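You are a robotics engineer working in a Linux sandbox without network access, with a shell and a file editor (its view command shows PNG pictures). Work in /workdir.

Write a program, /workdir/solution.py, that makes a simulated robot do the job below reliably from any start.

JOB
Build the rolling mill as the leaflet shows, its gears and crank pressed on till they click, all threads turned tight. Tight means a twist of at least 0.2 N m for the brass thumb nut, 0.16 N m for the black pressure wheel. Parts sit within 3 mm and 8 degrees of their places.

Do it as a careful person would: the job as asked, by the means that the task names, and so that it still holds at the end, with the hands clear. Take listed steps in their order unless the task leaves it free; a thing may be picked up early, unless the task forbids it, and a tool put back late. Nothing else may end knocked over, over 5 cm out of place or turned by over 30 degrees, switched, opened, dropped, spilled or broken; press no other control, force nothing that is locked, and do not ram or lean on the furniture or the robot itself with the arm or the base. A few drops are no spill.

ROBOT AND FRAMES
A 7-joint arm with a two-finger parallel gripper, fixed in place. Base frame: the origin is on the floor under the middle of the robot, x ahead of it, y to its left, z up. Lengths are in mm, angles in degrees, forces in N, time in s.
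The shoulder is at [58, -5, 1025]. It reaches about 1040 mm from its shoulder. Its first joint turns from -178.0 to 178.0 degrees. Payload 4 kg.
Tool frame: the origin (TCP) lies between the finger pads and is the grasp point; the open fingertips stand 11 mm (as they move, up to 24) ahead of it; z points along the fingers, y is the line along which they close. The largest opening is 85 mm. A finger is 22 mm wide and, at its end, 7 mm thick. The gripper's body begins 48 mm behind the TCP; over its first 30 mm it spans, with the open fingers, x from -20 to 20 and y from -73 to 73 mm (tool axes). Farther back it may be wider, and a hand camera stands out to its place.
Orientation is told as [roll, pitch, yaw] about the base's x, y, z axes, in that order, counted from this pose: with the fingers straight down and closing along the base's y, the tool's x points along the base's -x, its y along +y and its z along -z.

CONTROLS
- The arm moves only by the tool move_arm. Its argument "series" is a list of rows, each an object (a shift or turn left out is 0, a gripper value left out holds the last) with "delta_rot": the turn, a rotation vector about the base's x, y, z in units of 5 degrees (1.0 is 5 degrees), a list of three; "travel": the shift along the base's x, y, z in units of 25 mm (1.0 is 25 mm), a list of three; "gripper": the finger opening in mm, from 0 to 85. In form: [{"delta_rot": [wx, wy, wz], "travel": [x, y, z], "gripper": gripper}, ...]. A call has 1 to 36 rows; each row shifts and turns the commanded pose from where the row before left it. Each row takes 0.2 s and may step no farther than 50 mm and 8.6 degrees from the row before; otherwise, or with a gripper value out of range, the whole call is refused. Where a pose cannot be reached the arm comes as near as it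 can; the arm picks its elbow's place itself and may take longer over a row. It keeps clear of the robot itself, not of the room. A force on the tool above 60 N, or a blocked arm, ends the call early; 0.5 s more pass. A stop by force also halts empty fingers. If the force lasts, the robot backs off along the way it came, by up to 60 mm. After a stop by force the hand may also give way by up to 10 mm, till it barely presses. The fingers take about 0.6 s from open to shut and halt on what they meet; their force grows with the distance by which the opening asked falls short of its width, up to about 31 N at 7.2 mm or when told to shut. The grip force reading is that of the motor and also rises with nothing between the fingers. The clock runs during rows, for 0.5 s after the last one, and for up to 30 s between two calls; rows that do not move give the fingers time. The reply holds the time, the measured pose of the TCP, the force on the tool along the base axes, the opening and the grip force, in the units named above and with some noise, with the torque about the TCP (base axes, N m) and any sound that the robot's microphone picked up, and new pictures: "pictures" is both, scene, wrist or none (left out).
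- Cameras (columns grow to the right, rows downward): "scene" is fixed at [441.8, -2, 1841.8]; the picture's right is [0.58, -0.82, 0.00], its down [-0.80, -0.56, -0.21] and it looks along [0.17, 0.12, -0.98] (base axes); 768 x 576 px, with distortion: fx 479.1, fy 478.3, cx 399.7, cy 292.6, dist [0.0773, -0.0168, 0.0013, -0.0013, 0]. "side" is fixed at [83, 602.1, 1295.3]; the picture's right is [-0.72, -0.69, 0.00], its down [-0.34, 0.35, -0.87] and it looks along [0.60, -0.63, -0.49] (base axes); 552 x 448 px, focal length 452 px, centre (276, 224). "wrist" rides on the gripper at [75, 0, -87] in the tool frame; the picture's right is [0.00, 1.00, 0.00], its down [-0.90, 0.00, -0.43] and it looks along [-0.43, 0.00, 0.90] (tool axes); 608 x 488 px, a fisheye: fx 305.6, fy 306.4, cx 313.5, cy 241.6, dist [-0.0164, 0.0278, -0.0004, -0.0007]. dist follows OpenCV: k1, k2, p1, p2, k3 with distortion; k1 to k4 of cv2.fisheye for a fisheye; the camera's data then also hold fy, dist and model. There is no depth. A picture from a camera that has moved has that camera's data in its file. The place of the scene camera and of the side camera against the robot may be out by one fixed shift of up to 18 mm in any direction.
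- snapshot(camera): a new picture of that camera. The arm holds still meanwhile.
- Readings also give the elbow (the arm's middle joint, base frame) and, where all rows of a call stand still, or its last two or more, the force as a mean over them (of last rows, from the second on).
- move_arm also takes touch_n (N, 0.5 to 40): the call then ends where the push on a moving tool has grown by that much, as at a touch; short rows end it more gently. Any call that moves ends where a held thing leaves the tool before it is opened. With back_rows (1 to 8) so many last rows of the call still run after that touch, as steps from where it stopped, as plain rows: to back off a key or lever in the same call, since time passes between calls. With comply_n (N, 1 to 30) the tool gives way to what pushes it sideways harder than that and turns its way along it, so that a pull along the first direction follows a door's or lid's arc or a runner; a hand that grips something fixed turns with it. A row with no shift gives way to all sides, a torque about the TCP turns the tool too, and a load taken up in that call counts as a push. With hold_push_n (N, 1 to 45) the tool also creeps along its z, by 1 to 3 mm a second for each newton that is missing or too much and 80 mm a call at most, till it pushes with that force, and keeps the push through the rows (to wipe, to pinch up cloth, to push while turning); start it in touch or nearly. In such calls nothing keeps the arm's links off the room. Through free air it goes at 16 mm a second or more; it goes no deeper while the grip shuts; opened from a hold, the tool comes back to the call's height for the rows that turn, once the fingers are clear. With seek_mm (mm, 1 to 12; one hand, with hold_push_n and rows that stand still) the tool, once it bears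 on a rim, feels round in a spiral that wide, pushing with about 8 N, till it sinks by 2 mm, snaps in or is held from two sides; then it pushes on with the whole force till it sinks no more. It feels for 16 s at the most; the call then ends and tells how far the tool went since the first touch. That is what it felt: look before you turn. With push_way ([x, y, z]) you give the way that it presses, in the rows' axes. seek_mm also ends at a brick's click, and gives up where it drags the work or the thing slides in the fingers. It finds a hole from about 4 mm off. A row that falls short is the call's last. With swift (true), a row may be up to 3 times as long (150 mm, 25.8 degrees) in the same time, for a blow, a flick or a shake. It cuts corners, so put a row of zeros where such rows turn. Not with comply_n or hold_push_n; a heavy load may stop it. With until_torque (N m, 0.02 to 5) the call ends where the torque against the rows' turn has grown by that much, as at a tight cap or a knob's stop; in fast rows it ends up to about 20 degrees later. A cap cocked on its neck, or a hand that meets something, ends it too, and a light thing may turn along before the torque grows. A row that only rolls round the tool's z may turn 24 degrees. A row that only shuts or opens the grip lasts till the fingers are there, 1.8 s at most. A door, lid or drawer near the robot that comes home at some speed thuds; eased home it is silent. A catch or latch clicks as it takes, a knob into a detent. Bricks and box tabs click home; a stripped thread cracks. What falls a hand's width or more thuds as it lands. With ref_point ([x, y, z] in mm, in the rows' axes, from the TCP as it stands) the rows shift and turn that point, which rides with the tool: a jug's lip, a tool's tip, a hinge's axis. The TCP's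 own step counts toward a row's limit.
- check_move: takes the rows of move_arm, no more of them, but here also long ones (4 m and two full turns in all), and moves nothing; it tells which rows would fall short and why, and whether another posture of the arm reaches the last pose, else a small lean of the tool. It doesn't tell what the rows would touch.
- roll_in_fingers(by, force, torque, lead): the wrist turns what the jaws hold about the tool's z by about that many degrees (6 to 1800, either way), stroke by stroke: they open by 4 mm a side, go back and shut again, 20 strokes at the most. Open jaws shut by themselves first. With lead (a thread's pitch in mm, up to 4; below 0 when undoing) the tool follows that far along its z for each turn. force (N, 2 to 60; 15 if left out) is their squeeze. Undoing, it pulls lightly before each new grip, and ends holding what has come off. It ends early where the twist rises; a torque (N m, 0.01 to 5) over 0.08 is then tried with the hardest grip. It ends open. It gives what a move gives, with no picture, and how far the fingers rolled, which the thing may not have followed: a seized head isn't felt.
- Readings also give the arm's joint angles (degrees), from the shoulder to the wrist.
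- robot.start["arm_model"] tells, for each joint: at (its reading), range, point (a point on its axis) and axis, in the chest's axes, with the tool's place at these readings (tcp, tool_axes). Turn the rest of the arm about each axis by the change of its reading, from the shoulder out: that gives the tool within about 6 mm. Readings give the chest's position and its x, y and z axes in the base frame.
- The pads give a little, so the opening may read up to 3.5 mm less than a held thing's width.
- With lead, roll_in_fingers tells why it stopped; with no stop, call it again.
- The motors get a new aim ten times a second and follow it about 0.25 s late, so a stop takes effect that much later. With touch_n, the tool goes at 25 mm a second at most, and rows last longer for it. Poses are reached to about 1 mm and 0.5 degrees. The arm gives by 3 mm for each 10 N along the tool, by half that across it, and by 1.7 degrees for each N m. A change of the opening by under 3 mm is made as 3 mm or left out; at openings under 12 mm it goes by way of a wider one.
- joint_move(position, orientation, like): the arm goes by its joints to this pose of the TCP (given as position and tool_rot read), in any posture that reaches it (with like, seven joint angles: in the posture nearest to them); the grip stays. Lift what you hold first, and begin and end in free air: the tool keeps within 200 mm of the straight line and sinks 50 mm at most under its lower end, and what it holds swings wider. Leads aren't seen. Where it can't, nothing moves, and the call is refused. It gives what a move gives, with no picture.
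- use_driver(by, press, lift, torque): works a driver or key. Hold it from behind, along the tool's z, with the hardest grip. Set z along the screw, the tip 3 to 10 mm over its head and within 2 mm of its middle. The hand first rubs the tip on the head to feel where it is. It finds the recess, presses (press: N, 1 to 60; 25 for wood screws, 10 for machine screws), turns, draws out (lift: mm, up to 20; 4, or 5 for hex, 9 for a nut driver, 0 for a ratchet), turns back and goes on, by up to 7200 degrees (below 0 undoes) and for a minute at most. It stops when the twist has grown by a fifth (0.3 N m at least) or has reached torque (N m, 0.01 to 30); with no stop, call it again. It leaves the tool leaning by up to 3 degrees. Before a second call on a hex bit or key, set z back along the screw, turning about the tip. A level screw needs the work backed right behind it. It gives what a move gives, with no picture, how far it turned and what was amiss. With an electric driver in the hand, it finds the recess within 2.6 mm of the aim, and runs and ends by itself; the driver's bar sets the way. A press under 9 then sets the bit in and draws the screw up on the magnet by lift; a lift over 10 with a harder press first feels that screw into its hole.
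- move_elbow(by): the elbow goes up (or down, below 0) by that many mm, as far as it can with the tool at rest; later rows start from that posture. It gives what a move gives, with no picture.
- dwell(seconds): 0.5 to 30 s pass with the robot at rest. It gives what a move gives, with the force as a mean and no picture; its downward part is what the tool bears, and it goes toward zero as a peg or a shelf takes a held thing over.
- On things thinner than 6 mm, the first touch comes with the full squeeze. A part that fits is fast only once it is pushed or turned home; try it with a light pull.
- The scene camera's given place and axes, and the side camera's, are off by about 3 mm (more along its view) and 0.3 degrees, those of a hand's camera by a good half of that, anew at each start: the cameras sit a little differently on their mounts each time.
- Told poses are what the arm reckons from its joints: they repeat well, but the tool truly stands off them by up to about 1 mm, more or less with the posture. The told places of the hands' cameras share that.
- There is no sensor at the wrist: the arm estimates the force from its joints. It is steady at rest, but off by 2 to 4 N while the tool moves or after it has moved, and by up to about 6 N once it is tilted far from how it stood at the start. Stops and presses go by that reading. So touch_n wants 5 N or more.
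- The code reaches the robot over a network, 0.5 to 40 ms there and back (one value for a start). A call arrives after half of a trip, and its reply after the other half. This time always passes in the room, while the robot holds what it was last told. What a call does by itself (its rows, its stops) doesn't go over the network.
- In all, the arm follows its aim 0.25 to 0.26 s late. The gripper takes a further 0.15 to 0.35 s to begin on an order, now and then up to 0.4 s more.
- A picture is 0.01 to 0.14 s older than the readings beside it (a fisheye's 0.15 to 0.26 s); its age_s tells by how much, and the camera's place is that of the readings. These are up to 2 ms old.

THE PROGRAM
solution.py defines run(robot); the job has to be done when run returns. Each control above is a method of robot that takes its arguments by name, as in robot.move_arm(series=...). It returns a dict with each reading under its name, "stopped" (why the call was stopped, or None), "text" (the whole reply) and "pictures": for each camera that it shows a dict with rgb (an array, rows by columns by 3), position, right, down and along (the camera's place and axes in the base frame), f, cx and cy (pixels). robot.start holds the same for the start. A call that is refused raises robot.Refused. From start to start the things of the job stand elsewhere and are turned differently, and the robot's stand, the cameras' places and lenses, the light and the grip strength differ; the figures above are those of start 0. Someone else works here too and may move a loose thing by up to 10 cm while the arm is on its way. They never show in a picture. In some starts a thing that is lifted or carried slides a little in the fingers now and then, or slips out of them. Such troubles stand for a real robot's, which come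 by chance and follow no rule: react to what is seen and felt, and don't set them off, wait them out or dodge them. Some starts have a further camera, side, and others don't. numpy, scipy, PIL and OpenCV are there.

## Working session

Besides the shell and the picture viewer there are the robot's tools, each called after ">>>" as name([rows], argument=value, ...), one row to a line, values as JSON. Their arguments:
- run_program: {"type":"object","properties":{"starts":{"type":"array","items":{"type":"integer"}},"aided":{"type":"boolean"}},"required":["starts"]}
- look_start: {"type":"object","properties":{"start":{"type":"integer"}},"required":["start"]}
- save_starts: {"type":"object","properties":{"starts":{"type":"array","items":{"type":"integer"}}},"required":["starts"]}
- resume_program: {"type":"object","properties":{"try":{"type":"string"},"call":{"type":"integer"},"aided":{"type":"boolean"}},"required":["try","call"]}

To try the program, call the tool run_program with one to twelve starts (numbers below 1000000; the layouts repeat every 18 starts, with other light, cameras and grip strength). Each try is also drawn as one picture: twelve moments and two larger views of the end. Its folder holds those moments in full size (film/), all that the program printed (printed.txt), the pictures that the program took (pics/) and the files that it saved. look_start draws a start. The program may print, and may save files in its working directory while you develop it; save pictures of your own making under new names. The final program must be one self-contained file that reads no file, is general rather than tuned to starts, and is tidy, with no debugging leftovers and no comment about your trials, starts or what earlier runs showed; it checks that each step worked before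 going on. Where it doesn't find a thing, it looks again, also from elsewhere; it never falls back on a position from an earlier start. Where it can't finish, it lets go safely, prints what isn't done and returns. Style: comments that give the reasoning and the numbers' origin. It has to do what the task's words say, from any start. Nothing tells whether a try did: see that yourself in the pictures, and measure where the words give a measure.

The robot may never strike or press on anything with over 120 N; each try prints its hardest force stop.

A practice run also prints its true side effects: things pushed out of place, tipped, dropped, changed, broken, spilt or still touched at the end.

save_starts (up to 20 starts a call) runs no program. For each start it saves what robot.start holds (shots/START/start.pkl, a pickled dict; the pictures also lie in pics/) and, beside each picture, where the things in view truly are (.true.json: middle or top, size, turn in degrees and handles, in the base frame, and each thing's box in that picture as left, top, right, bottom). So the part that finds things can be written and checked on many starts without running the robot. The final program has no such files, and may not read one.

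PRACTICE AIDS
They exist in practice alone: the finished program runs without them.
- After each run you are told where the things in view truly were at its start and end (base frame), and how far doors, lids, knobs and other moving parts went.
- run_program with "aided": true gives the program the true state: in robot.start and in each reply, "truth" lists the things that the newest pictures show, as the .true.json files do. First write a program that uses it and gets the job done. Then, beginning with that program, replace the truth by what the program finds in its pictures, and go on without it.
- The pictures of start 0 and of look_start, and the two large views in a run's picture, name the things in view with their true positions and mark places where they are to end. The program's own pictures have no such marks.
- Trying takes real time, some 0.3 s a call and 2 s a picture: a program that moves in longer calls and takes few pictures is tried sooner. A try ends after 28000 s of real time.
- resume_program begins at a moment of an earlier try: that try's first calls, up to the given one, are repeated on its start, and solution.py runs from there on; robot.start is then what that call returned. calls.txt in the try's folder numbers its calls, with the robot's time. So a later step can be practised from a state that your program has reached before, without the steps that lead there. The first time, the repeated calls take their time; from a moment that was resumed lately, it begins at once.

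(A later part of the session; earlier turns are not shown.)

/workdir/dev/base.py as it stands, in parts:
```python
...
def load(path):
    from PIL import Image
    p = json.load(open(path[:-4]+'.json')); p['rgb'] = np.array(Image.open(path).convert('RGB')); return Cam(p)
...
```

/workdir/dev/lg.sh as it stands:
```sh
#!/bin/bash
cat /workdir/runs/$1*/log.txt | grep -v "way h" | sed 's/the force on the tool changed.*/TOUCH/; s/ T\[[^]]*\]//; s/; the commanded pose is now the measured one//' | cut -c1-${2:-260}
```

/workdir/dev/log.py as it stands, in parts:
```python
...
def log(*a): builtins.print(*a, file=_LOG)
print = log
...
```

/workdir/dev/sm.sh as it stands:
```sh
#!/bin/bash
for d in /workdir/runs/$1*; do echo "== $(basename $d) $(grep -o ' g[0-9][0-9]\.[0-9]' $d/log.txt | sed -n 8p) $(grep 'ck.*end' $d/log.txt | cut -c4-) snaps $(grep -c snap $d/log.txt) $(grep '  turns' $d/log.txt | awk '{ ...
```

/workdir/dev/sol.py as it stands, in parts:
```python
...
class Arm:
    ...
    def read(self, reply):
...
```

```bash
cd /workdir; for s in 76 79 81 88; do dev/sm.sh 024_start$s | uniq -c | tail -32; done
```

```text
      1 TROUBLE dropped on purpose
      1 EXAMINE spacer  1.02 [ -7.95 -26.31  34.93]
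      1 EXAMINE spacer  0.77 [114.15 291.2   14.4 ]
      1 EXAMINE spacer  1.39 [ -4.06 -25.67  34.49]
      1 SHOVE spacer False
      1 EXAMINE spacer  1.34 [ -7.77 -25.49  36.04]
      1 SHOVE spacer False
      1 EXAMINE spacer  1.36 [ -4.07 -26.03  35.18]
      1 SHOVE spacer False
      1 EXAMINE spacer  1.42 [ -7.87 -26.51  33.92]
      1 SHOVE spacer False
      1 EXAMINE spacer  1.38 [ -4.05 -25.71  33.01]
      1 SHOVE spacer False
      1 EXAMINE spacer  1.33 [ -4.23 -25.96  32.73]
      1 SHOVE spacer False
      1 EXAMINE spacer  1.27 [ -3.99 -25.98  34.55]
      1 SHOVE spacer False
      1 EXAMINE spacer  1.41 [ -4.8  -25.85  29.78]
      1 SHOVE spacer False
      1 EXAMINE spacer  1.29 [ -3.14 -25.25  37.18]
      1 SHOVE spacer False
      1 EXAMINE spacer  1.36 [ -3.81 -26.21  35.26]
      1 SHOVE spacer False
      1 EXAMINE spacer  1.39 [ -7.67 -26.33  35.64]
      1 SHOVE spacer False
      1 EXAMINE spacer  0.0 [ -2.54 -27.    17.5 ]
      1 EXAMINE spacer  0.71 [112.65 267.38  37.37]
      1 EXAMINE spacer  1.28 [ -4.42 -21.93  30.92]
      1 SHOVE spacer False
      1 EXAMINE spacer  1.52 [ -5.12 -25.44  30.06]
      1 SHOVE spacer False
      1 FAILED Traceback (most recent call last):
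      1 == 024_start79  g37.8  snaps 0 
      1 TROUBLE the fingers missed the lower bearing
      1 EXAMINE lower bearing  1.59 [  46.96 -165.72   10.  ]
      1 DROP spacer [-50.01   0.35 147.4 ]
      1 TROUBLE dropped on purpose
      1 EXAMINE spacer  1.52 [  8.94 -22.52  31.73]
      1 SHOVE spacer False
      1 EXAMINE spacer  1.17 [ 12.69 -19.49  35.37]
      1 SHOVE spacer False
      1 EXAMINE spacer  1.11 [ 12.07 -19.46  35.17]
      1 SHOVE spacer False
      1 EXAMINE spacer  1.2 [ 10.85 -19.94  30.86]
      1 SHOVE spacer False
      1 EXAMINE spacer  1.24 [ 13.11 -18.64  35.23]
      1 SHOVE spacer False
      1 EXAMINE spacer  1.16 [ 11.74 -19.11  35.32]
      1 SHOVE spacer False
      1 EXAMINE spacer  1.24 [  9.57 -20.29  31.42]
      1 SHOVE spacer False
      1 EXAMINE spacer  1.22 [ 13.22 -19.08  36.21]
      1 SHOVE spacer False
      1 EXAMINE spacer  1.17 [ 12.65 -19.61  34.93]
      1 SHOVE spacer False
      1 EXAMINE spacer  1.16 [ 11.29 -19.7   31.01]
      1 SHOVE spacer False
      1 EXAMINE spacer  1.21 [ 10.63 -17.59  30.84]
      1 SHOVE spacer False
      1 EXAMINE spacer  1.16 [  9.6  -20.27  30.82]
      1 SHOVE spacer False
      1 EXAMINE spacer  1.22 [ 13.3  -18.7   35.84]
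      1 SHOVE spacer False
      1 FAILED Traceback (most recent call last):
      1 TROUBLE dropped on purpose
      1 EXAMINE upper bearing  1.65 [-86.92 -63.41   7.5 ]
      4 TROUBLE a move ended early: out of reach
      1 ROUTE upper bearing -0.2 False w 21.356452546726985  gripcost -0.19 ROUGH
      1 TROUBLE a move ended early: out of reach
      1 ROUTE upper bearing -0.2 False w 21.356452546726985  gripcost -0.19 ROUGH
      1 TROUBLE a move ended early: out of reach
      1 ROUTE upper bearing -0.2 False w 21.356452546726985  gripcost -0.19 ROUGH
      1 TROUBLE a move ended early: out of reach
      1 ROUTE upper bearing -0.2 False w 21.356452546726985  gripcost -0.19 ROUGH
      1 TROUBLE a move ended early: out of reach
      1 ROUTE upper bearing -0.2 False w 21.356452546726985  gripcost -0.19 ROUGH
      1 TROUBLE a move ended early: out of reach
      1 ROUTE upper bearing -0.2 False w 21.356452546726985  gripcost -0.19 ROUGH
      1 TROUBLE a move ended early: out of reach
      1 ROUTE upper bearing -0.2 False w 21.356452546726985  gripcost -0.19 ROUGH
      1 TROUBLE a move ended early: out of reach
      1 ROUTE upper bearing -0.2 False w 21.356452546726985  gripcost -0.19 ROUGH
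      1 TROUBLE a move ended early: out of reach
      1 ROUTE upper bearing -0.2 False w 21.356452546726985  gripcost -0.19 ROUGH
      1 TROUBLE a move ended early: out of reach
      1 ROUTE upper bearing -0.2 False w 21.356452546726985  gripcost -0.19 ROUGH
      1 TROUBLE a move ended early: out of reach
      1 ROUTE upper bearing -0.2 False w 21.356452546726985  gripcost -0.19 ROUGH
      1 TROUBLE a move ended early: out of reach
      1 ROUTE upper bearing -0.2 False w 21.356452546726985  gripcost -0.19 ROUGH
      1 TROUBLE a move ended early: out of reach
      1 ROUTE upper bearing -0.2 False w 21.356452546726985  gripcost -0.19 ROUGH
      1 TROUBLE a move ended early: out of reach
      1 ROUTE upper bearing -0.2 False w 21.356452546726985  gripcost -0.19 ROUGH
      1 TROUBLE a move ended early: out of reach
      1 FAILED Traceback (most recent call last):
      1 TROUBLE the fingers missed the centre gear
      1 EXAMINE centre gear  0.0 [147.15 298.87  19.35]
      1 EXAMINE centre gear  1.33 [ 0.37 90.57 16.44]
      1 TROUBLE the fingers missed the centre gear
      1 EXAMINE centre gear  0.0 [156.51 292.75  19.35]
      1 EXAMINE centre gear  0.0 [153.58 266.17  19.35]
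      1 EXAMINE centre gear  1.41 [-0.55 89.15 16.44]
      1 TROUBLE the fingers missed the centre gear
      1 EXAMINE centre gear  0.34 [188.23 355.19  19.35]
      1 EXAMINE centre gear  0.0 [154.32 263.79  19.35]
      1 EXAMINE centre gear  1.3 [-0.18 90.11 16.44]
      1 TROUBLE the fingers missed the centre gear
      1 EXAMINE centre gear  0.0 [147.88 282.84  19.35]
      1 EXAMINE centre gear  1.34 [ 0.24 90.63 16.44]
      1 TROUBLE the fingers missed the centre gear
      1 EXAMINE centre gear  0.0 [154.55 289.26  19.35]
      1 EXAMINE centre gear  0.0 [153.2  268.37  19.35]
      1 EXAMINE centre gear  0.0 [157.87 289.53  19.35]
      1 EXAMINE centre gear  1.3 [-0.33 90.22 16.44]
      1 TROUBLE the fingers missed the centre gear
      1 EXAMINE centre gear  0.28 [191.06 333.04  19.35]
      1 EXAMINE centre gear  0.0 [154.64 265.04  19.35]
      1 EXAMINE centre gear  1.31 [-1.44 88.75 16.44]
      1 TROUBLE the fingers missed the centre gear
      1 EXAMINE centre gear  0.0 [158.04 293.46  19.35]
      1 EXAMINE centre gear  0.0 [155.6  280.45  19.35]
      1 EXAMINE centre gear  1.43 [-2.2  88.   16.44]
      1 SHOVE centre gear False
      1 EXAMINE centre gear  0.0 [146.89 292.15  19.35]
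      1 EXAMINE centre gear  1.33 [-2.42 87.92 16.44]
      1 EXAMINE centre gear  1.16 [-248.54 -120.61   16.44]
      1 FAILED Traceback (most recent call last):
```

```bash
cd /workdir; dev/lg.sh 024_start81 330 | sed -n '/-86.92/,$p' | grep -v "^  view\|audit\|hand " | head -50; dev/lg.sh 024_start73 200 | sed -n '/DROP crank/,$p' | grep -v "^  view\|audit\|hand \|^  #" | head -30
```

```text
EXAMINE upper bearing [69, 70, 71] [511.37880265897525, 151.37484403111463, 757.3832192447006] 1.65 [-86.92 -63.41   7.5 ]
   TRUE-est mill [-0.82  0.15  0.12] yaw 40 tilt 90 est tilt 90
ROUTE upper bearing 7.5 True w 15 [ 0.   13.99 36.72] [-0.   -0.5  -0.87] gripcost 0.71 
  #197 t512 move n7 pic g=31.0 p[490.8 186.0 842.9] F[2.0 0.8 -1.1] o31.7 g0.1 j[92 100 111 -88 -123] 
seen 72 [ 0.44 -0.57  0.  ] [0.27] 0.78 1.0
   TRUE-est mill [-0.84  0.62  0.62] yaw 0 tilt 180 est tilt 0
  #198 t516 move n15 g=31.0 p[565.7 227.8 791.4] F[1.2 0.3 -1.7] o31.7 g0.1 j[78 45 129 -105 -122] 
  #199 t517 move n3 touch_n=7 p[565.7 227.7 776.2] F[1.8 -0.2 0.4] o31.7 g0.0 j[78 45 128 -104 -123] 
  #200 t519 move n4 pic g=0.0 p[565.7 227.8 776.3] F[1.7 -0.1 -0.1] o14.9 g37.5 j[78 45 128 -104 -123] 
   TRUE-est tool [ 0.5  -0.78 -0.83] yaw -1 tilt 180 est tilt 1
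  #201 t520 move n3 p[566.1 227.5 806.3] F[1.0 -0.3 -2.6] o14.9 g37.8 j[79 45 130 -106 -122] 
  #202 t525 move n36 p[529.8 224.5 840.8] F[1.6 -0.1 -0.8] o14.9 g38.2 j[116 86 94 -112 -175] out of reach, approached as far as the arm can: row 19 (row 19: joint 7 at its end (1 is at the shoulder); short by 3.0 mm and 6.0 degrees)
TROUBLE a move ended early: out of reach
  #203 t526 move n3 p[529.6 224.5 870.4] F[0.9 0.2 -2.0] o14.9 g38.5 j[116 84 98 -112 -175] 
  #204 t531 move n22 p[566.2 227.7 796.0] F[2.5 0.4 -1.6] o14.9 g37.7 j[82 44 126 -106 -122] 
  #205 t532 move n3 touch_n=7 p[565.7 227.9 776.5] F[2.5 -0.6 1.4] o14.9 g37.8 j[81 45 126 -105 -122] 
  #206 t534 move n3 g=30.9 p[565.7 228.1 775.4] F[3.0 -0.4 0.2] o31.4 g0.2 j[81 45 126 -105 -122] 
  #207 t535 move n3 p[566.4 228.2 815.3] F[1.9 -1.6 -2.6] o31.4 g0.2 j[82 44 127 -108 -121] 
== ck 207 upper bearing real 787s cpu 69s
ROUTE upper bearing 7.5 True w 15 [ -0.   -13.99  36.72] [ 0.    0.5  -0.87] gripcost 0.71 
  #208 t540 move n16 pic g=31.0 p[491.5 186.4 843.4] F[2.4 -0.9 0.8] o31.4 g0.1 j[87 100 114 -84 -125] 
seen 74 [-0.07  0.04  0.  ] [-0.48] 0.76 1.0
   TRUE-est mill [-0.76  0.64  0.62] yaw 0 tilt 180 est tilt 0
  #209 t544 move n15 g=31.0 p[565.9 227.7 791.1] F[1.9 1.6 -1.6] o31.4 g0.0 j[76 45 131 -104 -123] 
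  #210 t545 move n3 touch_n=7 p[565.8 227.8 775.5] F[1.1 1.1 0.6] o31.4 g0.2 j[76 45 130 -103 -124] 
  #211 t547 move n4 pic g=0.0 p[565.9 228.1 776.1] F[0.7 1.3 0.8] o14.9 g37.9 j[76 45 130 -103 -124] 
   TRUE-est tool [ 0.45 -0.46 -0.28] yaw 0 tilt 180 est tilt 0
  #212 t548 move n3 p[566.0 227.3 806.7] F[1.8 0.5 -2.3] o14.9 g37.7 j[76 45 131 -105 -123] 
  #213 t553 move n36 p[530.0 224.7 840.2] F[1.4 0.3 -1.0] o14.9 g37.9 j[121 86 91 -117 -175] out of reach, approached as far as the arm can: row 19 (row 19: joint 6, 7 at its end (1 is at the shoulder); short by 3.0 mm and 6.0 degrees)
TROUBLE a move ended early: out of reach
  #214 t554 move n3 p[530.3 225.3 870.5] F[1.8 -1.4 -2.7] o14.9 g38.1 j[118 84 97 -114 -175] 
  #215 t559 move n22 p[566.6 227.6 795.1] F[2.0 0.0 -1.7] o14.9 g38.1 j[81 45 127 -106 -122] 
  #216 t561 move n3 touch_n=7 p[565.7 228.0 775.9] F[1.8 -1.7 1.6] o14.9 g37.7 j[80 45 126 -105 -122] 
  #217 t562 move n3 g=30.9 p[565.9 228.0 775.2] F[1.6 -1.5 0.1] o31.4 g0.0 j[80 45 126 -104 -122] 
  #218 t564 move n3 p[565.8 228.0 815.1] F[1.0 0.0 -3.1] o31.4 g0.1 j[81 44 128 -108 -121] 
== ck 218 upper bearing real 819s cpu 71s
ROUTE upper bearing 7.9 True w 15 [ 0.   16.9  36.64] [-0.   -0.57 -0.82] gripcost 0.78 
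  #219 t569 move n16 pic g=31.0 p[490.9 185.6 843.4] F[1.4 0.2 -0.9] o31.4 g0.0 j[86 100 115 -82 -125] 
seen 76 [ 0.01 -0.08  0.  ] [0.21] 0.77 1.0
   TRUE-est mill [-0.83  0.69  0.62] yaw 1 tilt 180 est tilt 0
  #220 t573 move n16 g=31.0 p[567.2 229.6 790.9] F[1.5 -0.3 -2.1] o31.4 g0.1 j[71 34 137 -109 -129] 
  #221 t574 move n3 touch_n=7 p[567.0 229.2 775.8] F[2.3 0.8 -0.5] o31.4 g0.1 j[70 35 136 -108 -130] 
  #222 t576 move n4 pic g=0.0 p[566.9 229.3 775.9] F[2.2 0.7 -0.4] o14.9 g37.8 j[70 35 136 -108 -130] 
   TRUE-est tool [ 0.41 -0.84 -0.92] yaw 0 tilt 180 est tilt 0
  #223 t577 move n3 p[566.7 229.5 806.4] F[2.4 -0.2 -3.6] o14.9 g37.6 j[71 34 137 -110 -129] 
  #224 t581 move n36 p[532.1 224.0 842.9] F[2.0 1.0 -1.3] o14.9 g37.9 j[122 85 91 -117 -175] out of reach, approached as far as the arm can: row 17 (row 17: joint 6, 7 at its end (1 is at the shoulder); short by 2.0 mm and 6.0 degrees)
TROUBLE a move ended early: out of reach
  #225 t583 move n3 p[531.6 223.9 872.8] F[1.9 -0.3 -1.3] o14.9 g37.8 j[119 83 97 -114 -175] 
  #226 t587 move n20 p[566.7 228.0 796.0] F[2.6 0.6 -1.7] o14.9 g37.8 j[80 34 129 -112 -127] 
  #227 t589 move n3 touch_n=7 p[566.4 230.1 775.7] F[2.1 0.1 1.7] o14.9 g37.2 j[80 35 128 -110 -128] 
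DROP crank [133.48  -1.95  90.51]
TROUBLE dropped on purpose
== ck 382 crank real 1401s cpu 132s
   make_out crank [(1.45, 88, 10), (1.33, 90, 10), (1.33, 90, 10), (0.97, 90, 10), (0.65, 0, 22)]
EXAMINE crank [150, 151, 152] [642.0353458012228, 160.83427413857999, 757.3832192447006] 1.45 [146.06 -32.96   9.59]
ROUTE crank 17.7 False w 19.8 [-5.43 20.25 26.76] [ 0.17 -0.62 -0.77] gripcost 3.11 
seen 153 [-0.19  0.22  0.  ] [0.07] 0.76 1.0
TROUBLE the fingers missed the crank
== ck 392 crank real 1448s cpu 137s
   make_out crank [(1.38, 88, 9), (1.35, 90, 10), (1.35, 90, 10), (1.32, 90, 10), (0.56, 0, 22)]
EXAMINE crank [157, 158, 159] [605.2765510724054, 198.4405341022171, 757.3832192447006] 1.38 [105.87 -28.57   9.22]
ROUTE crank -0.1 False w 16.95744192500831 [-5.84 17.03  8.46] [ 0.34 -0.94 -0.05] gripcost -0.08 ROUGH
seen 160 [0.35 0.01 0.  ] [0.12] 0.63 1.0
== ck 407 crank real 1515s cpu 144s
   make_out crank [(1.5, 88, 9), (1.38, 90, 10), (1.38, 90, 10), (1.11, 90, 10), (0.65, 145, 11)]
EXAMINE crank [164, 165, 166] [637.5484489356293, 53.28931445706052, 757.3832192447006] 1.5 [ 228.6  -110.36    9.  ]
ROUTE crank -0.4 False w 15.78442008153786 [-1.1  15.83  8.14] [ 0.09 -1.   -0.04] gripcost -0.37 ROUGH
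seen 167 [0.59 0.2  0.  ] [0.16] 0.69 1.0
== ck 422 crank real 1574s cpu 148s
   make_out crank [(1.52, 88, 9), (1.38, 90, 10), (1.37, 90, 10), (1.33, 90, 10), (0.64, 145, 11)]
EXAMINE crank [171, 172, 173] [638.4645978038711, 51.94520720022543, 757.3832192447006] 1.52 [ 230.53 -110.3     9.46]
ROUTE crank -0.4 False w 15.830178859807575 [-1.68 15.45  8.17] [ 0.09 -0.99 -0.04] gripcost -0.37 ROUGH
seen 174 [ 0.19 -0.05  0.  ] [0.11] 0.68 1.0
== ck 437 crank real 1638s cpu 152s
   make_out crank [(1.54, 88, 9), (1.4, 90, 10), (1.39, 90, 10), (1.33, 90, 10), (0.66, 145, 11)]
EXAMINE crank [178, 179, 180] [638.2851563611614, 52.042907759522016, 757.3832192447006] 1.54 [ 230.33 -110.34    9.28]
ROUTE crank -0.4 False w 15.769588534531977 [-1.65 15.66  8.13] [ 0.09 -1.   -0.04] gripcost -0.37 ROUGH
seen 181 [0.44 0.23 0.  ] [0.13] 0.67 1.0
== ck 452 crank real 1699s cpu 157s
   make_out crank [(1.49, 87, 9), (1.37, 90, 10), (1.37, 90, 10), (1.16, 90, 10), (0.64, 145, 11)]
```

```bash
cd /workdir; dev/lg.sh 024_start88 250 | sed -n '/DROP centre/,$p' | grep -v "^  view\|audit\|hand " | head -90
```

```text
DROP centre gear [  0.1   51.15 190.45]
  #308 t836 move n4 g=29.9 p[728.6 152.0 948.0] F[-0.9 -2.6 -0.9] o30.5 g0.1 j[0 48 -18 74 68] heard: thud
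  #309 t837 move n1 p[728.3 152.1 972.5] F[-0.6 -1.4 -2.2] o30.5 g0.1 j[0 45 -18 77 67] 
  #310 t839 move n5 g=0.0 p[728.7 152.1 973.5] F[-1.1 -2.1 0.2] o0.0 g24.4 j[0 45 -18 78 67] 
TROUBLE dropped on purpose
  #311 t840 move n3 p[728.8 152.0 1013.3] F[-1.1 -2.0 0.2] o0.0 g24.1 j[0 38 -18 84 65] 
== ck 311 centre gear real 1145s cpu 102s
  #312 t844 move n13 pic g=85.0 p[670.7 205.3 954.1] F[-0.7 -2.6 0.1] o85.3 g0.0 j[16 53 -12 77 6] 
  #313 t846 move n7 pic g=85.0 p[668.3 76.8 953.7] F[-0.9 -1.5 -1.4] o85.3 g0.0 j[20 62 -14 72 9] 
  #314 t849 move n12 pic g=85.0 p[814.3 -147.8 813.4] F[0.8 -1.1 -1.5] o85.3 g0.1 j[1 74 -28 17 36] 
  #315 t853 move n18 pic g=85.0 p[955.8 -72.4 868.9] F[0.1 -0.8 -0.7] o85.3 g0.1 j[-7 48 6 19 91] 
  #316 t855 move n6 pic g=85.0 p[887.1 -100.6 833.3] F[-0.3 -0.9 -0.6] o85.3 g0.1 j[-9 55 7 28 93] 
   make_out centre gear [(-0.1, 78, 78), (0.0, 0, 19), (0.0, 118, 16), (0.0, 118, 16), (0.0, 118, 16)]
EXAMINE centre gear [131, 132, 133] [946.6162966646795, -30.820173766347676, 757.2832192447005] 0.0 [147.39 277.18  19.35]
  #317 t861 move n17 pic g=85.0 p[688.6 10.1 838.6] F[0.3 -1.7 -0.3] o85.3 g0.1 j[6 92 -24 24 34] 
  #318 t864 move n12 pic g=85.0 p[772.3 154.5 893.7] F[-1.1 -1.4 -0.4] o85.3 g0.0 j[15 43 -14 69 6] 
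  #319 t868 move n18 pic g=85.0 p[769.1 78.2 849.7] F[-1.5 -2.4 -0.6] o85.3 g0.1 j[-1 52 -1 59 96] 
   make_out centre gear [(1.41, 117, 16), (1.47, 118, 16), (1.46, 118, 16), (1.35, 118, 16), (1.34, 118, 16)]
EXAMINE centre gear [134, 135, 136] [774.088197349035, 152.6267550753293, 757.2832192447005] 1.47 [ 4.58 92.52 16.15]
   TRUE-est mill [0.67 1.23 0.57] yaw -1 tilt 117 est tilt 118
ROUTE centre gear 18.2 False w 48 [-16.07 -16.07  -6.02] [0.7  0.7  0.09] gripcost 3.44 
  #320 t876 move n5 pic g=64.0 p[766.3 78.8 845.8] F[-1.4 -1.1 -1.4] o64.5 g0.0 j[-1 53 -1 58 96] 
seen 137 [-0.17  0.32  0.  ] [0.33] 0.56 0.9566666666666667
   TRUE-est mill [0.9  1.38 0.57] yaw -1 tilt 117 est tilt 118
  #321 t881 move n21 g=64.0 p[790.8 141.0 832.0] F[-0.1 -1.4 -0.7] o64.5 g0.0 j[-11 30 -39 78 44] 
  #322 t884 move n4 touch_n=7 p[790.5 141.1 781.3] F[-0.5 -1.9 0.2] o64.5 g0.2 j[-12 30 -39 75 47] 
  #323 t885 move n4 pic g=0.0 p[790.6 141.1 781.6] F[-0.9 -2.0 -0.0] o45.1 g33.1 j[-12 30 -39 75 47] 
TROUBLE the fingers missed the centre gear
  #324 t887 move n3 g=51.1 p[790.6 141.1 781.6] F[-1.1 -2.0 -0.1] o51.6 g0.1 j[-12 30 -39 75 47] 
  #325 t888 move n3 p[790.3 141.2 820.9] F[0.5 -1.1 0.9] o51.6 g0.1 j[-12 30 -38 77 45] 
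== ck 325 centre gear real 1209s cpu 112s
  #326 t891 move n13 pic g=85.0 p[714.5 206.7 954.6] F[-0.8 -1.1 0.5] o85.3 g0.2 j[13 36 -11 85 4] 
  #327 t893 move n7 pic g=85.0 p[712.5 77.7 954.4] F[-0.2 -1.7 1.0] o85.3 g0.1 j[16 48 -13 79 6] 
  #328 t896 move n11 pic g=85.0 p[834.8 -155.7 813.7] F[0.6 -1.0 -0.3] o85.3 g0.1 j[2 68 -23 20 31] 
  #329 t900 move n18 pic g=85.0 p[977.4 -81.3 869.7] F[-0.3 -1.6 -0.4] o85.3 g0.0 j[-9 39 8 24 91] 
  #330 t902 move n6 pic g=85.0 p[909.3 -108.7 833.8] F[0.0 -1.9 -0.2] o85.3 g0.1 j[-10 46 8 32 93] 
   make_out centre gear [(-0.1, 133, 78), (0.0, 0, 19), (0.0, 118, 16), (0.0, 118, 16), (0.0, 118, 16)]
EXAMINE centre gear [141, 142, 143] [967.548699355369, -39.00336384269125, 757.2832192447005] 0.0 [147.91 284.73  19.35]
  #331 t908 move n19 pic g=85.0 p[731.8 21.5 878.2] F[-1.1 -1.0 -0.4] o85.3 g0.0 j[7 40 -6 81 13] 
  #332 t912 move n20 pic g=85.0 p[830.4 161.2 847.1] F[-0.7 -1.3 -0.4] o85.3 g0.0 j[-7 49 8 46 87] 
  #333 t915 move n10 pic g=85.0 p[770.8 81.9 850.5] F[-0.8 -0.4 -0.4] o85.3 g0.0 j[-9 51 7 60 93] 
   make_out centre gear [(1.28, 117, 16), (1.27, 118, 16), (1.27, 118, 16), (1.24, 118, 16), (1.24, 118, 16)]
EXAMINE centre gear [144, 145, 146] [775.4555400408523, 156.3313351036077, 757.2832192447005] 1.28 [ 2.04 91.79 16.45]
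   TRUE-est mill [0.21 0.97 0.27] yaw 1 tilt 117 est tilt 117
ROUTE centre gear 17.8 False w 48 [15.39 15.39 -7.96] [-0.7  -0.7   0.17] gripcost 3.37 
  #334 t922 move n8 pic g=64.0 p[765.8 80.7 846.9] F[0.1 -2.5 0.4] o64.5 g0.1 j[-9 53 7 58 93] 
seen 147 [-0.14 -0.15  0.  ] [-0.09] 0.6 0.88
   TRUE-est mill [0.08 1.12 0.27] yaw 1 tilt 117 est tilt 117
  #335 t927 move n19 g=64.0 p[789.4 149.2 830.3] F[-0.8 -1.4 -0.2] o64.5 g0.1 j[-15 26 -22 78 34] 
  #336 t929 move n3 touch_n=7 p[789.7 149.0 785.0] F[0.2 -1.5 1.0] o64.5 g0.1 j[-15 27 -22 75 37] 
  #337 t931 move n4 pic g=0.0 p[789.6 149.1 785.3] F[0.3 -1.8 1.0] o44.8 g33.0 j[-15 27 -22 75 37] 
TROUBLE the fingers missed the centre gear
  #338 t932 move n3 g=50.8 p[789.6 149.1 785.3] F[0.4 -1.8 0.9] o50.8 g0.1 j[-15 27 -22 75 37] 
  #339 t934 move n3 p[789.7 149.1 825.2] F[-1.7 -0.7 0.1] o50.8 g0.0 j[-15 26 -21 78 34] 
== ck 339 centre gear real 1277s cpu 119s
  #340 t936 move n11 pic g=85.0 p[713.3 208.8 955.2] F[-0.9 -1.3 -0.8] o84.8 g0.0 j[6 36 -5 84 2] 
  #341 t938 move n7 pic g=85.0 p[711.1 79.8 954.3] F[-0.3 -1.5 -0.3] o84.8 g0.0 j[8 48 -6 78 3] 
  #342 t941 move n11 pic g=85.0 p[831.2 -152.9 813.8] F[-0.4 -0.4 -0.4] o84.8 g0.1 j[-4 69 -13 19 24] 
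  #343 t945 move n18 pic g=85.0 p[974.8 -79.4 869.2] F[-0.3 -1.1 -0.3] o84.8 g0.1 j[-17 40 21 24 84] 
  #344 t947 move n6 pic g=85.0 p[905.6 -106.7 834.0] F[0.2 -1.3 -0.3] o84.8 g0.0 j[-18 48 20 32 86] 
   make_out centre gear [(-0.1, 119, 52), (0.0, 0, 19), (0.0, 118, 16), (0.0, 118, 16), (0.0, 118, 16)]
EXAMINE centre gear [151, 152, 153] [964.0911235323047, -37.26074016425894, 757.2832192447005] 0.0 [148.19 229.42  19.35]
  #345 t953 move n17 pic g=85.0 p[871.8 -173.1 814.2] F[-0.5 -2.1 -1.3] o84.8 g0.0 j[-4 55 -8 26 18] 
  #346 t957 move n17 pic g=85.0 p[916.9 -77.9 878.7] F[-0.6 -0.6 -0.0] o84.8 g0.1 j[-17 42 19 39 84] 
  #347 t961 move n17 pic g=85.0 p[879.8 -49.1 870.3] F[-1.0 -0.4 0.2] o84.8 g0.1 j[-1 32 1 58 0] 
   make_out centre gear [(-0.1, 121, 41), (0.0, 0, 19), (0.0, 118, 16), (0.0, 118, 16), (0.0, 118, 16)]
EXAMINE centre gear [154, 155, 156] [1007.0598368813945, -58.55703924007412, 757.2832192447005] 0.0 [149.18 288.51  19.35]
  #348 t965 move n10 pic g=85.0 p[730.7 23.2 879.0] F[-1.6 -2.0 -0.1] o84.8 g0.0 j[-3 40 3 80 9] 
  #349 t970 move n20 pic g=85.0 p[828.1 162.6 845.9] F[-0.7 -1.5 -0.8] o84.8 g0.0 j[-17 50 19 47 82] 
  #350 t972 move n10 pic g=85.0 p[768.7 83.5 850.1] F[-1.1 -1.7 -1.3] o84.8 g0.0 j[-18 52 17 60 88] 
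   make_out centre gear [(1.27, 117, 17), (1.3, 118, 16), (1.3, 118, 16), (1.17, 118, 16), (1.17, 118, 16)]
EXAMINE centre gear [157, 158, 159] [774.6742774096973, 157.68521282485207, 757.2832192447005] 1.3 [ 0.92 90.76 16.44]
   TRUE-est mill [0.33 1.   0.28] yaw 2 tilt 117 est tilt 118
ROUTE centre gear 19.5 False w 48 [14.78 14.78 -8.85] [-0.68 -0.68  0.26] gripcost 3.32 
  #351 t979 move n8 pic g=57.0 p[764.1 81.7 846.3] F[-0.0 -1.2 -1.9] o56.7 g0.2 j[-18 54 17 59 88] 
seen 160 [-0.08  0.04  0.  ] [-0.42] 0.55 0.9633333333333334
   TRUE-est mill [0.49 1.12 0.28] yaw 2 tilt 117 est tilt 118
  #352 t984 move n18 g=57.0 p[787.9 152.8 825.7] F[-0.9 -1.1 -1.0] o56.7 g0.1 j[-20 20 -8 82 28] 
  #353 t986 move n3 touch_n=7 p[787.9 153.2 785.4] F[-1.5 -2.2 -0.3] o56.7 g0.0 j[-20 22 -8 78 30] 
  #354 t988 move n4 pic g=0.0 p[788.0 153.1 785.6] F[-2.4 -2.6 0.7] o45.1 g32.5 j[-20 22 -8 78 30] 
TROUBLE the fingers missed the centre gear
  #355 t989 move n3 g=51.1 p[787.8 152.8 784.4] F[-1.1 -1.9 1.0] o51.6 g0.0 j[-20 23 -8 77 30] 
  #356 t990 move n3 p[788.0 152.9 826.0] F[-1.7 -1.1 -2.1] o51.6 g0.1 j[-20 20 -8 81 28] 
== ck 356 centre gear real 1349s cpu 129s
  #357 t993 move n10 pic g=85.0 p[711.9 209.8 953.6] F[-1.2 -1.0 0.3] o85.3 g0.0 j[-6 36 5 84 -2] 
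  #358 t995 move n7 pic g=85.0 p[709.7 80.8 953.6] F[-1.5 -1.1 -0.7] o85.3 g0.1 j[-4 49 3 77 -2] 
  #359 t998 move n11 pic g=85.0 p[830.5 -153.6 813.1] F[-0.0 -2.2 -1.4] o85.3 g0.2 j[-10 69 0 18 14] 
  #360 t1002 move n18 pic g=85.0 p[974.0 -77.9 868.1] F[-0.6 -2.3 0.0] o85.3 g0.2 j[-24 40 33 25 77] 
  #361 t1004 move n6 pic g=85.0 p[904.4 -105.7 833.3] F[-1.8 -1.7 -0.1] o85.3 g0.0 j[-26 48 31 34 81] 
   make_out centre gear [(-0.1, 98, 64), (0.0, 0, 19), (0.0, 118, 16), (0.0, 118, 16), (0.0, 118, 16)]
```

```bash
cd /workdir; cat > dev/js.py <<'E'
import re,glob,sys
import numpy as np
for d in sorted(sum((glob.glob('/workdir/runs/'+g) for g in sys.argv[1:]),[])):
    J=[(int(m[1]),*map(int,m[2].split())) for m in re.finditer(r'#(\d+) .* j\[([-\d ]+)\]',open(d+'/log.txt').read())]
    J=np.array(J)
    if not len(J): continue
    print(d.split('/')[-1],'n',len(J),'|j3|max',abs(J[:,1]).max(),'>60:',(abs(J[:,1])>60).sum(),'j4min',J[:,2].min(),'|j5|max',abs(J[:,3]).max(),'j6',J[:,4].min(),J[:,4].max(),'first neg',J[J[:,4]<0][:1,0],'oor',open(d+'/log.txt').read().count('out of reach,'))
E
python3 dev/js.py '02[0234]_*'
```

```text
020_start1 n 298 |j3|max 56 >60: 0 j4min 20 |j5|max 42 j6 9 107 first neg [] oor 0
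020_start16 n 315 |j3|max 44 >60: 0 j4min 23 |j5|max 65 j6 11 93 first neg [] oor 0
020_start2 n 319 |j3|max 69 >60: 11 j4min 16 |j5|max 53 j6 10 109 first neg [] oor 0
020_start27 n 61 |j3|max 48 >60: 0 j4min 21 |j5|max 57 j6 14 96 first neg [] oor 0
020_start34 n 60 |j3|max 50 >60: 0 j4min 26 |j5|max 64 j6 12 93 first neg [] oor 0
020_start4 n 411 |j3|max 61 >60: 1 j4min 20 |j5|max 64 j6 16 118 first neg [] oor 2
020_start5 n 322 |j3|max 66 >60: 4 j4min 13 |j5|max 71 j6 10 97 first neg [] oor 0
020_start9 n 320 |j3|max 60 >60: 0 j4min 12 |j5|max 73 j6 10 106 first neg [] oor 0
022_start10 n 276 |j3|max 49 >60: 0 j4min 21 |j5|max 97 j6 12 106 first neg [] oor 0
022_start11 n 346 |j3|max 66 >60: 8 j4min 20 |j5|max 52 j6 12 97 first neg [] oor 0
022_start12 n 287 |j3|max 51 >60: 0 j4min 32 |j5|max 56 j6 4 107 first neg [] oor 0
022_start13 n 315 |j3|max 61 >60: 1 j4min 19 |j5|max 75 j6 10 108 first neg [] oor 0
022_start15 n 324 |j3|max 46 >60: 0 j4min 27 |j5|max 70 j6 3 94 first neg [] oor 0
022_start17 n 306 |j3|max 78 >60: 8 j4min 4 |j5|max 57 j6 11 101 first neg [] oor 0
022_start3 n 312 |j3|max 62 >60: 5 j4min 14 |j5|max 67 j6 11 104 first neg [] oor 0
022_start6 n 290 |j3|max 58 >60: 0 j4min 17 |j5|max 63 j6 12 104 first neg [] oor 0
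022_start7 n 364 |j3|max 68 >60: 2 j4min 30 |j5|max 56 j6 11 98 first neg [] oor 0
022_start8 n 324 |j3|max 50 >60: 0 j4min 21 |j5|max 57 j6 4 104 first neg [] oor 0
023_start18 n 177 |j3|max 50 >60: 0 j4min 20 |j5|max 60 j6 12 90 first neg [] oor 0
023_start19 n 450 |j3|max 56 >60: 0 j4min 28 |j5|max 70 j6 13 97 first neg [] oor 0
023_start20 n 151 |j3|max 73 >60: 19 j4min 30 |j5|max 85 j6 12 96 first neg [] oor 0
023_start22 n 239 |j3|max 64 >60: 4 j4min 18 |j5|max 66 j6 14 102 first neg [] oor 0
023_start24 n 203 |j3|max 44 >60: 0 j4min 23 |j5|max 53 j6 13 88 first neg [] oor 0
023_start25 n 247 |j3|max 28 >60: 0 j4min 30 |j5|max 77 j6 11 87 first neg [] oor 0
023_start28 n 294 |j3|max 64 >60: 9 j4min 27 |j5|max 53 j6 18 88 first neg [] oor 0
023_start30 n 133 |j3|max 56 >60: 0 j4min 26 |j5|max 47 j6 13 86 first neg [] oor 0
023_start32 n 170 |j3|max 55 >60: 0 j4min 34 |j5|max 65 j6 8 98 first neg [] oor 0
023_start33 n 153 |j3|max 65 >60: 1 j4min 24 |j5|max 61 j6 15 104 first neg [] oor 0
024_start72 n 385 |j3|max 72 >60: 22 j4min 1 |j5|max 71 j6 8 109 first neg [] oor 4
024_start73 n 554 |j3|max 62 >60: 3 j4min 9 |j5|max 82 j6 12 114 first neg [] oor 0
024_start75 n 597 |j3|max 62 >60: 1 j4min 3 |j5|max 77 j6 13 113 first neg [] oor 0
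024_start76 n 171 |j3|max 63 >60: 2 j4min 29 |j5|max 57 j6 16 103 first neg [] oor 0
024_start78 n 529 |j3|max 71 >60: 30 j4min 2 |j5|max 81 j6 13 120 first neg [] oor 2
024_start79 n 136 |j3|max 45 >60: 0 j4min 40 |j5|max 44 j6 22 87 first neg [] oor 0
024_start81 n 293 |j3|max 128 >60: 160 j4min 30 |j5|max 137 j6 -118 90 first neg [129] oor 45
024_start84 n 470 |j3|max 63 >60: 4 j4min 30 |j5|max 85 j6 12 110 first neg [] oor 0
024_start86 n 519 |j3|max 68 >60: 1 j4min 17 |j5|max 64 j6 8 111 first neg [] oor 0
024_start88 n 500 |j3|max 82 >60: 41 j4min 3 |j5|max 90 j6 14 103 first neg [] oor 0
```

```bash
cd /workdir; dev/lg.sh 024_start81 250 | sed -n '/#120 /,/#140 /p' | grep -v "^  view\|audit\|hand "; grep -B6 -A3 "out of reach," runs/020_start4/log.txt | grep -v "^  view\|audit\|hand " | sed 's/ T\[[^]]*\]//' | cut -c1-260; python3 -c "
import pickle
s=pickle.load(open('shots/0/start.pkl','rb'));print(s['arm_model'])"
```

```text
  #120 t352 move n15 p[312.0 247.0 783.4] F[2.6 -1.2 -1.2] o28.7 g37.4 j[14 124 -18 25 -46] 
  #121 t354 move n3 touch_n=7 p[312.1 247.6 764.1] F[2.8 -0.8 3.1] o28.7 g38.1 j[12 125 -19 22 -45] 
  #122 t356 move n3 g=44.7 p[312.2 247.6 763.1] F[3.2 -0.5 1.5] o45.2 g0.1 j[12 125 -19 21 -45] 
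  #123 t357 move n3 p[312.0 247.5 803.0] F[2.1 0.3 -1.2] o45.2 g0.1 j[16 124 -16 29 -48] 
== ck 123 spacer real 560s cpu 58s
ROUTE spacer 12.7 False w 28.8 [-17.25   0.    38.06] [ 0.64  0.   -0.77] gripcost 0.38 
  #124 t361 move n14 pic g=44.8 p[284.2 220.2 836.6] F[1.5 1.1 0.5] o45.2 g0.0 j[1 128 0 31 0] 
seen 55 [ 0.15 -0.71  0.  ] [0.34] 0.83 1.0
  #125 t366 move n24 g=44.8 p[292.6 254.3 784.8] F[0.4 -0.4 1.5] o45.2 g0.1 j[10 128 66 44 8] 
  #126 t368 move n3 touch_n=7 p[292.5 253.9 764.8] F[-0.7 -0.9 1.8] o45.2 g0.1 j[11 128 68 42 4] 
  #127 t370 move n4 pic g=0.0 p[292.5 253.9 764.9] F[-0.8 -1.0 1.7] o28.7 g37.3 j[11 127 68 42 4] 
  #128 t371 move n3 p[292.2 253.9 794.4] F[1.7 -0.2 -0.9] o28.7 g38.0 j[10 128 65 45 9] 
  #129 t376 move n23 p[637.8 332.4 797.0] F[0.2 -0.6 0.1] o28.7 g37.6 j[28 64 110 -75 -58] 
  #130 t378 move n3 touch_n=7 p[637.9 332.2 778.6] F[-1.0 -0.5 4.3] o28.7 g38.0 j[28 64 109 -74 -57] 
  #131 t380 move n3 g=44.7 p[637.9 332.3 778.6] F[-0.0 -0.0 1.6] o45.2 g0.1 j[28 64 109 -74 -57] 
  #132 t381 move n3 p[637.4 332.2 816.2] F[1.2 1.0 -0.5] o45.2 g0.1 j[29 64 111 -76 -60] 
== ck 132 spacer real 587s cpu 59s
ROUTE spacer 5.2 True w 15 [ 0.    0.   43.47] [ 0.  0. -1.] gripcost 0.08 
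  #133 t386 move n22 pic g=31.0 p[561.2 337.2 810.8] F[1.6 0.3 0.1] o31.4 g0.0 j[60 70 126 -75 -172] 
seen 57 [0.08 0.03 0.  ] [0.02] 0.87 1.0
  #134 t388 move n6 g=31.0 p[634.1 349.5 804.2] F[1.6 -1.0 -0.5] o31.4 g0.2 j[85 48 102 -94 -175] 
  #135 t390 move n3 touch_n=7 p[634.4 349.7 783.3] F[0.3 0.1 0.0] o31.4 g0.0 j[84 48 101 -92 -175] 
  #136 t392 move n4 pic g=0.0 p[634.4 349.8 783.4] F[0.5 0.1 0.1] o14.9 g38.3 j[84 48 101 -92 -174] 
  #137 t393 move n3 p[633.8 350.1 813.6] F[2.6 -0.1 -1.7] o14.9 g37.8 j[85 47 102 -94 -175] 
  #138 t399 move n27 pic p[646.6 102.5 908.2] F[1.3 -0.0 -0.9] o14.9 g38.4 j[94 66 107 -101 -107] 
frame [0.89 0.66 0.  ] 0.76
  #139 t400 move n3 p[646.8 102.3 900.2] F[1.2 0.3 -0.7] o14.9 g37.9 j[93 66 107 -100 -107] 
  #140 t402 move n3 touch_n=7 p[647.1 102.0 877.7] F[2.0 0.3 -0.7] o14.9 g37.3 j[92 68 106 -98 -106] 
  #390 t1644 move n21 g=35.8 p[595.4 14.2 813.4] F[3.2 -0.1 1.1] o35.5 g0.1 j[30 56 13 86 54] 
  #391 t1647 move n4 touch_n=7 p[595.6 14.7 765.4] F[4.1 0.3 0.2] o35.5 g0.0 j[29 56 12 84 52] 
  #392 t1648 move n4 pic g=0.0 p[595.6 14.8 765.5] F[3.9 0.4 0.3] o19.5 g31.3 j[29 56 12 84 52] 
  #393 t1650 move n3 p[595.8 15.1 795.5] F[2.6 0.4 0.6] o19.5 g31.2 j[29 56 13 86 53] 
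  #394 t1653 move n26 pic p[600.0 113.5 855.6] F[3.6 -0.4 1.2] o19.5 g30.5 j[-18 21 8 117 100] out of reach, approached as far as the arm can: row 14 (row 14: joint 6 at its end (1 is at the shoulder); short by 5.0 mm and 4.0 degrees)
TROUBLE a move ended early: out of reach
  #395 t1654 move n3 p[598.2 113.4 866.8] F[3.1 0.7 1.4] o19.5 g31.1 j[-9 22 0 118 101] out of reach, approached as far as the arm can: row 2 (row 2: joint 6 at its end (1 is at the shoulder); short by 9.0 mm and 0.0 degrees)
  #396 t1658 move n17 p[595.8 14.8 784.5] F[2.7 0.7 0.9] o19.5 g30.9 j[17 56 23 86 46] 
  #397 t1660 move n3 touch_n=7 p[595.8 14.9 765.3] F[3.2 -0.7 3.6] o19.5 g31.0 j[17 55 23 86 45] 
  #398 t1661 move n3 g=25.5 p[595.8 14.7 764.9] F[3.2 -0.9 3.1] o25.6 g0.0 j[17 55 23 86 45] 
{'at': [-24.12, 22.04, 21.23, 76.93, -7.83, 82.44, -135.01], 'range': [[-175.0, 175.0], [-126.0, 126.0], [-175.0, 175.0], [2.0, 145.0], [-175.0, 175.0], [-117.0, 117.0], [-175.0, 175.0]], 'point': [[60.0, 0.0, -128.4], [57.8, -4.9, 0.0], [127.3, -43.0, 195.0], [203.7, -70.7, 389.1], [354.3, -212.1, 361.0], [428.7, -286.2, 347.1], [428.8, -286.3, 179.6]], 'axis': [[0.0, 0.0, 1.0], [0.4086, 0.9127, 0.0], [-0.3425, 0.1533, -0.9269], [0.6872, 0.7137, -0.1359], [-0.7015, 0.7005, 0.131], [0.7065, 0.7077, -0.0009], [0.0002, 0.001, 1.0]], 'slides': [False, False, False, False, False, False, False], 'tcp': [428.8, -286.4, 37.6], 'tool_axes': [[-1.0, -0.0008, 0.0002], [-0.0008, 1.0, -0.001], [-0.0002, -0.001, -1.0]]}
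```

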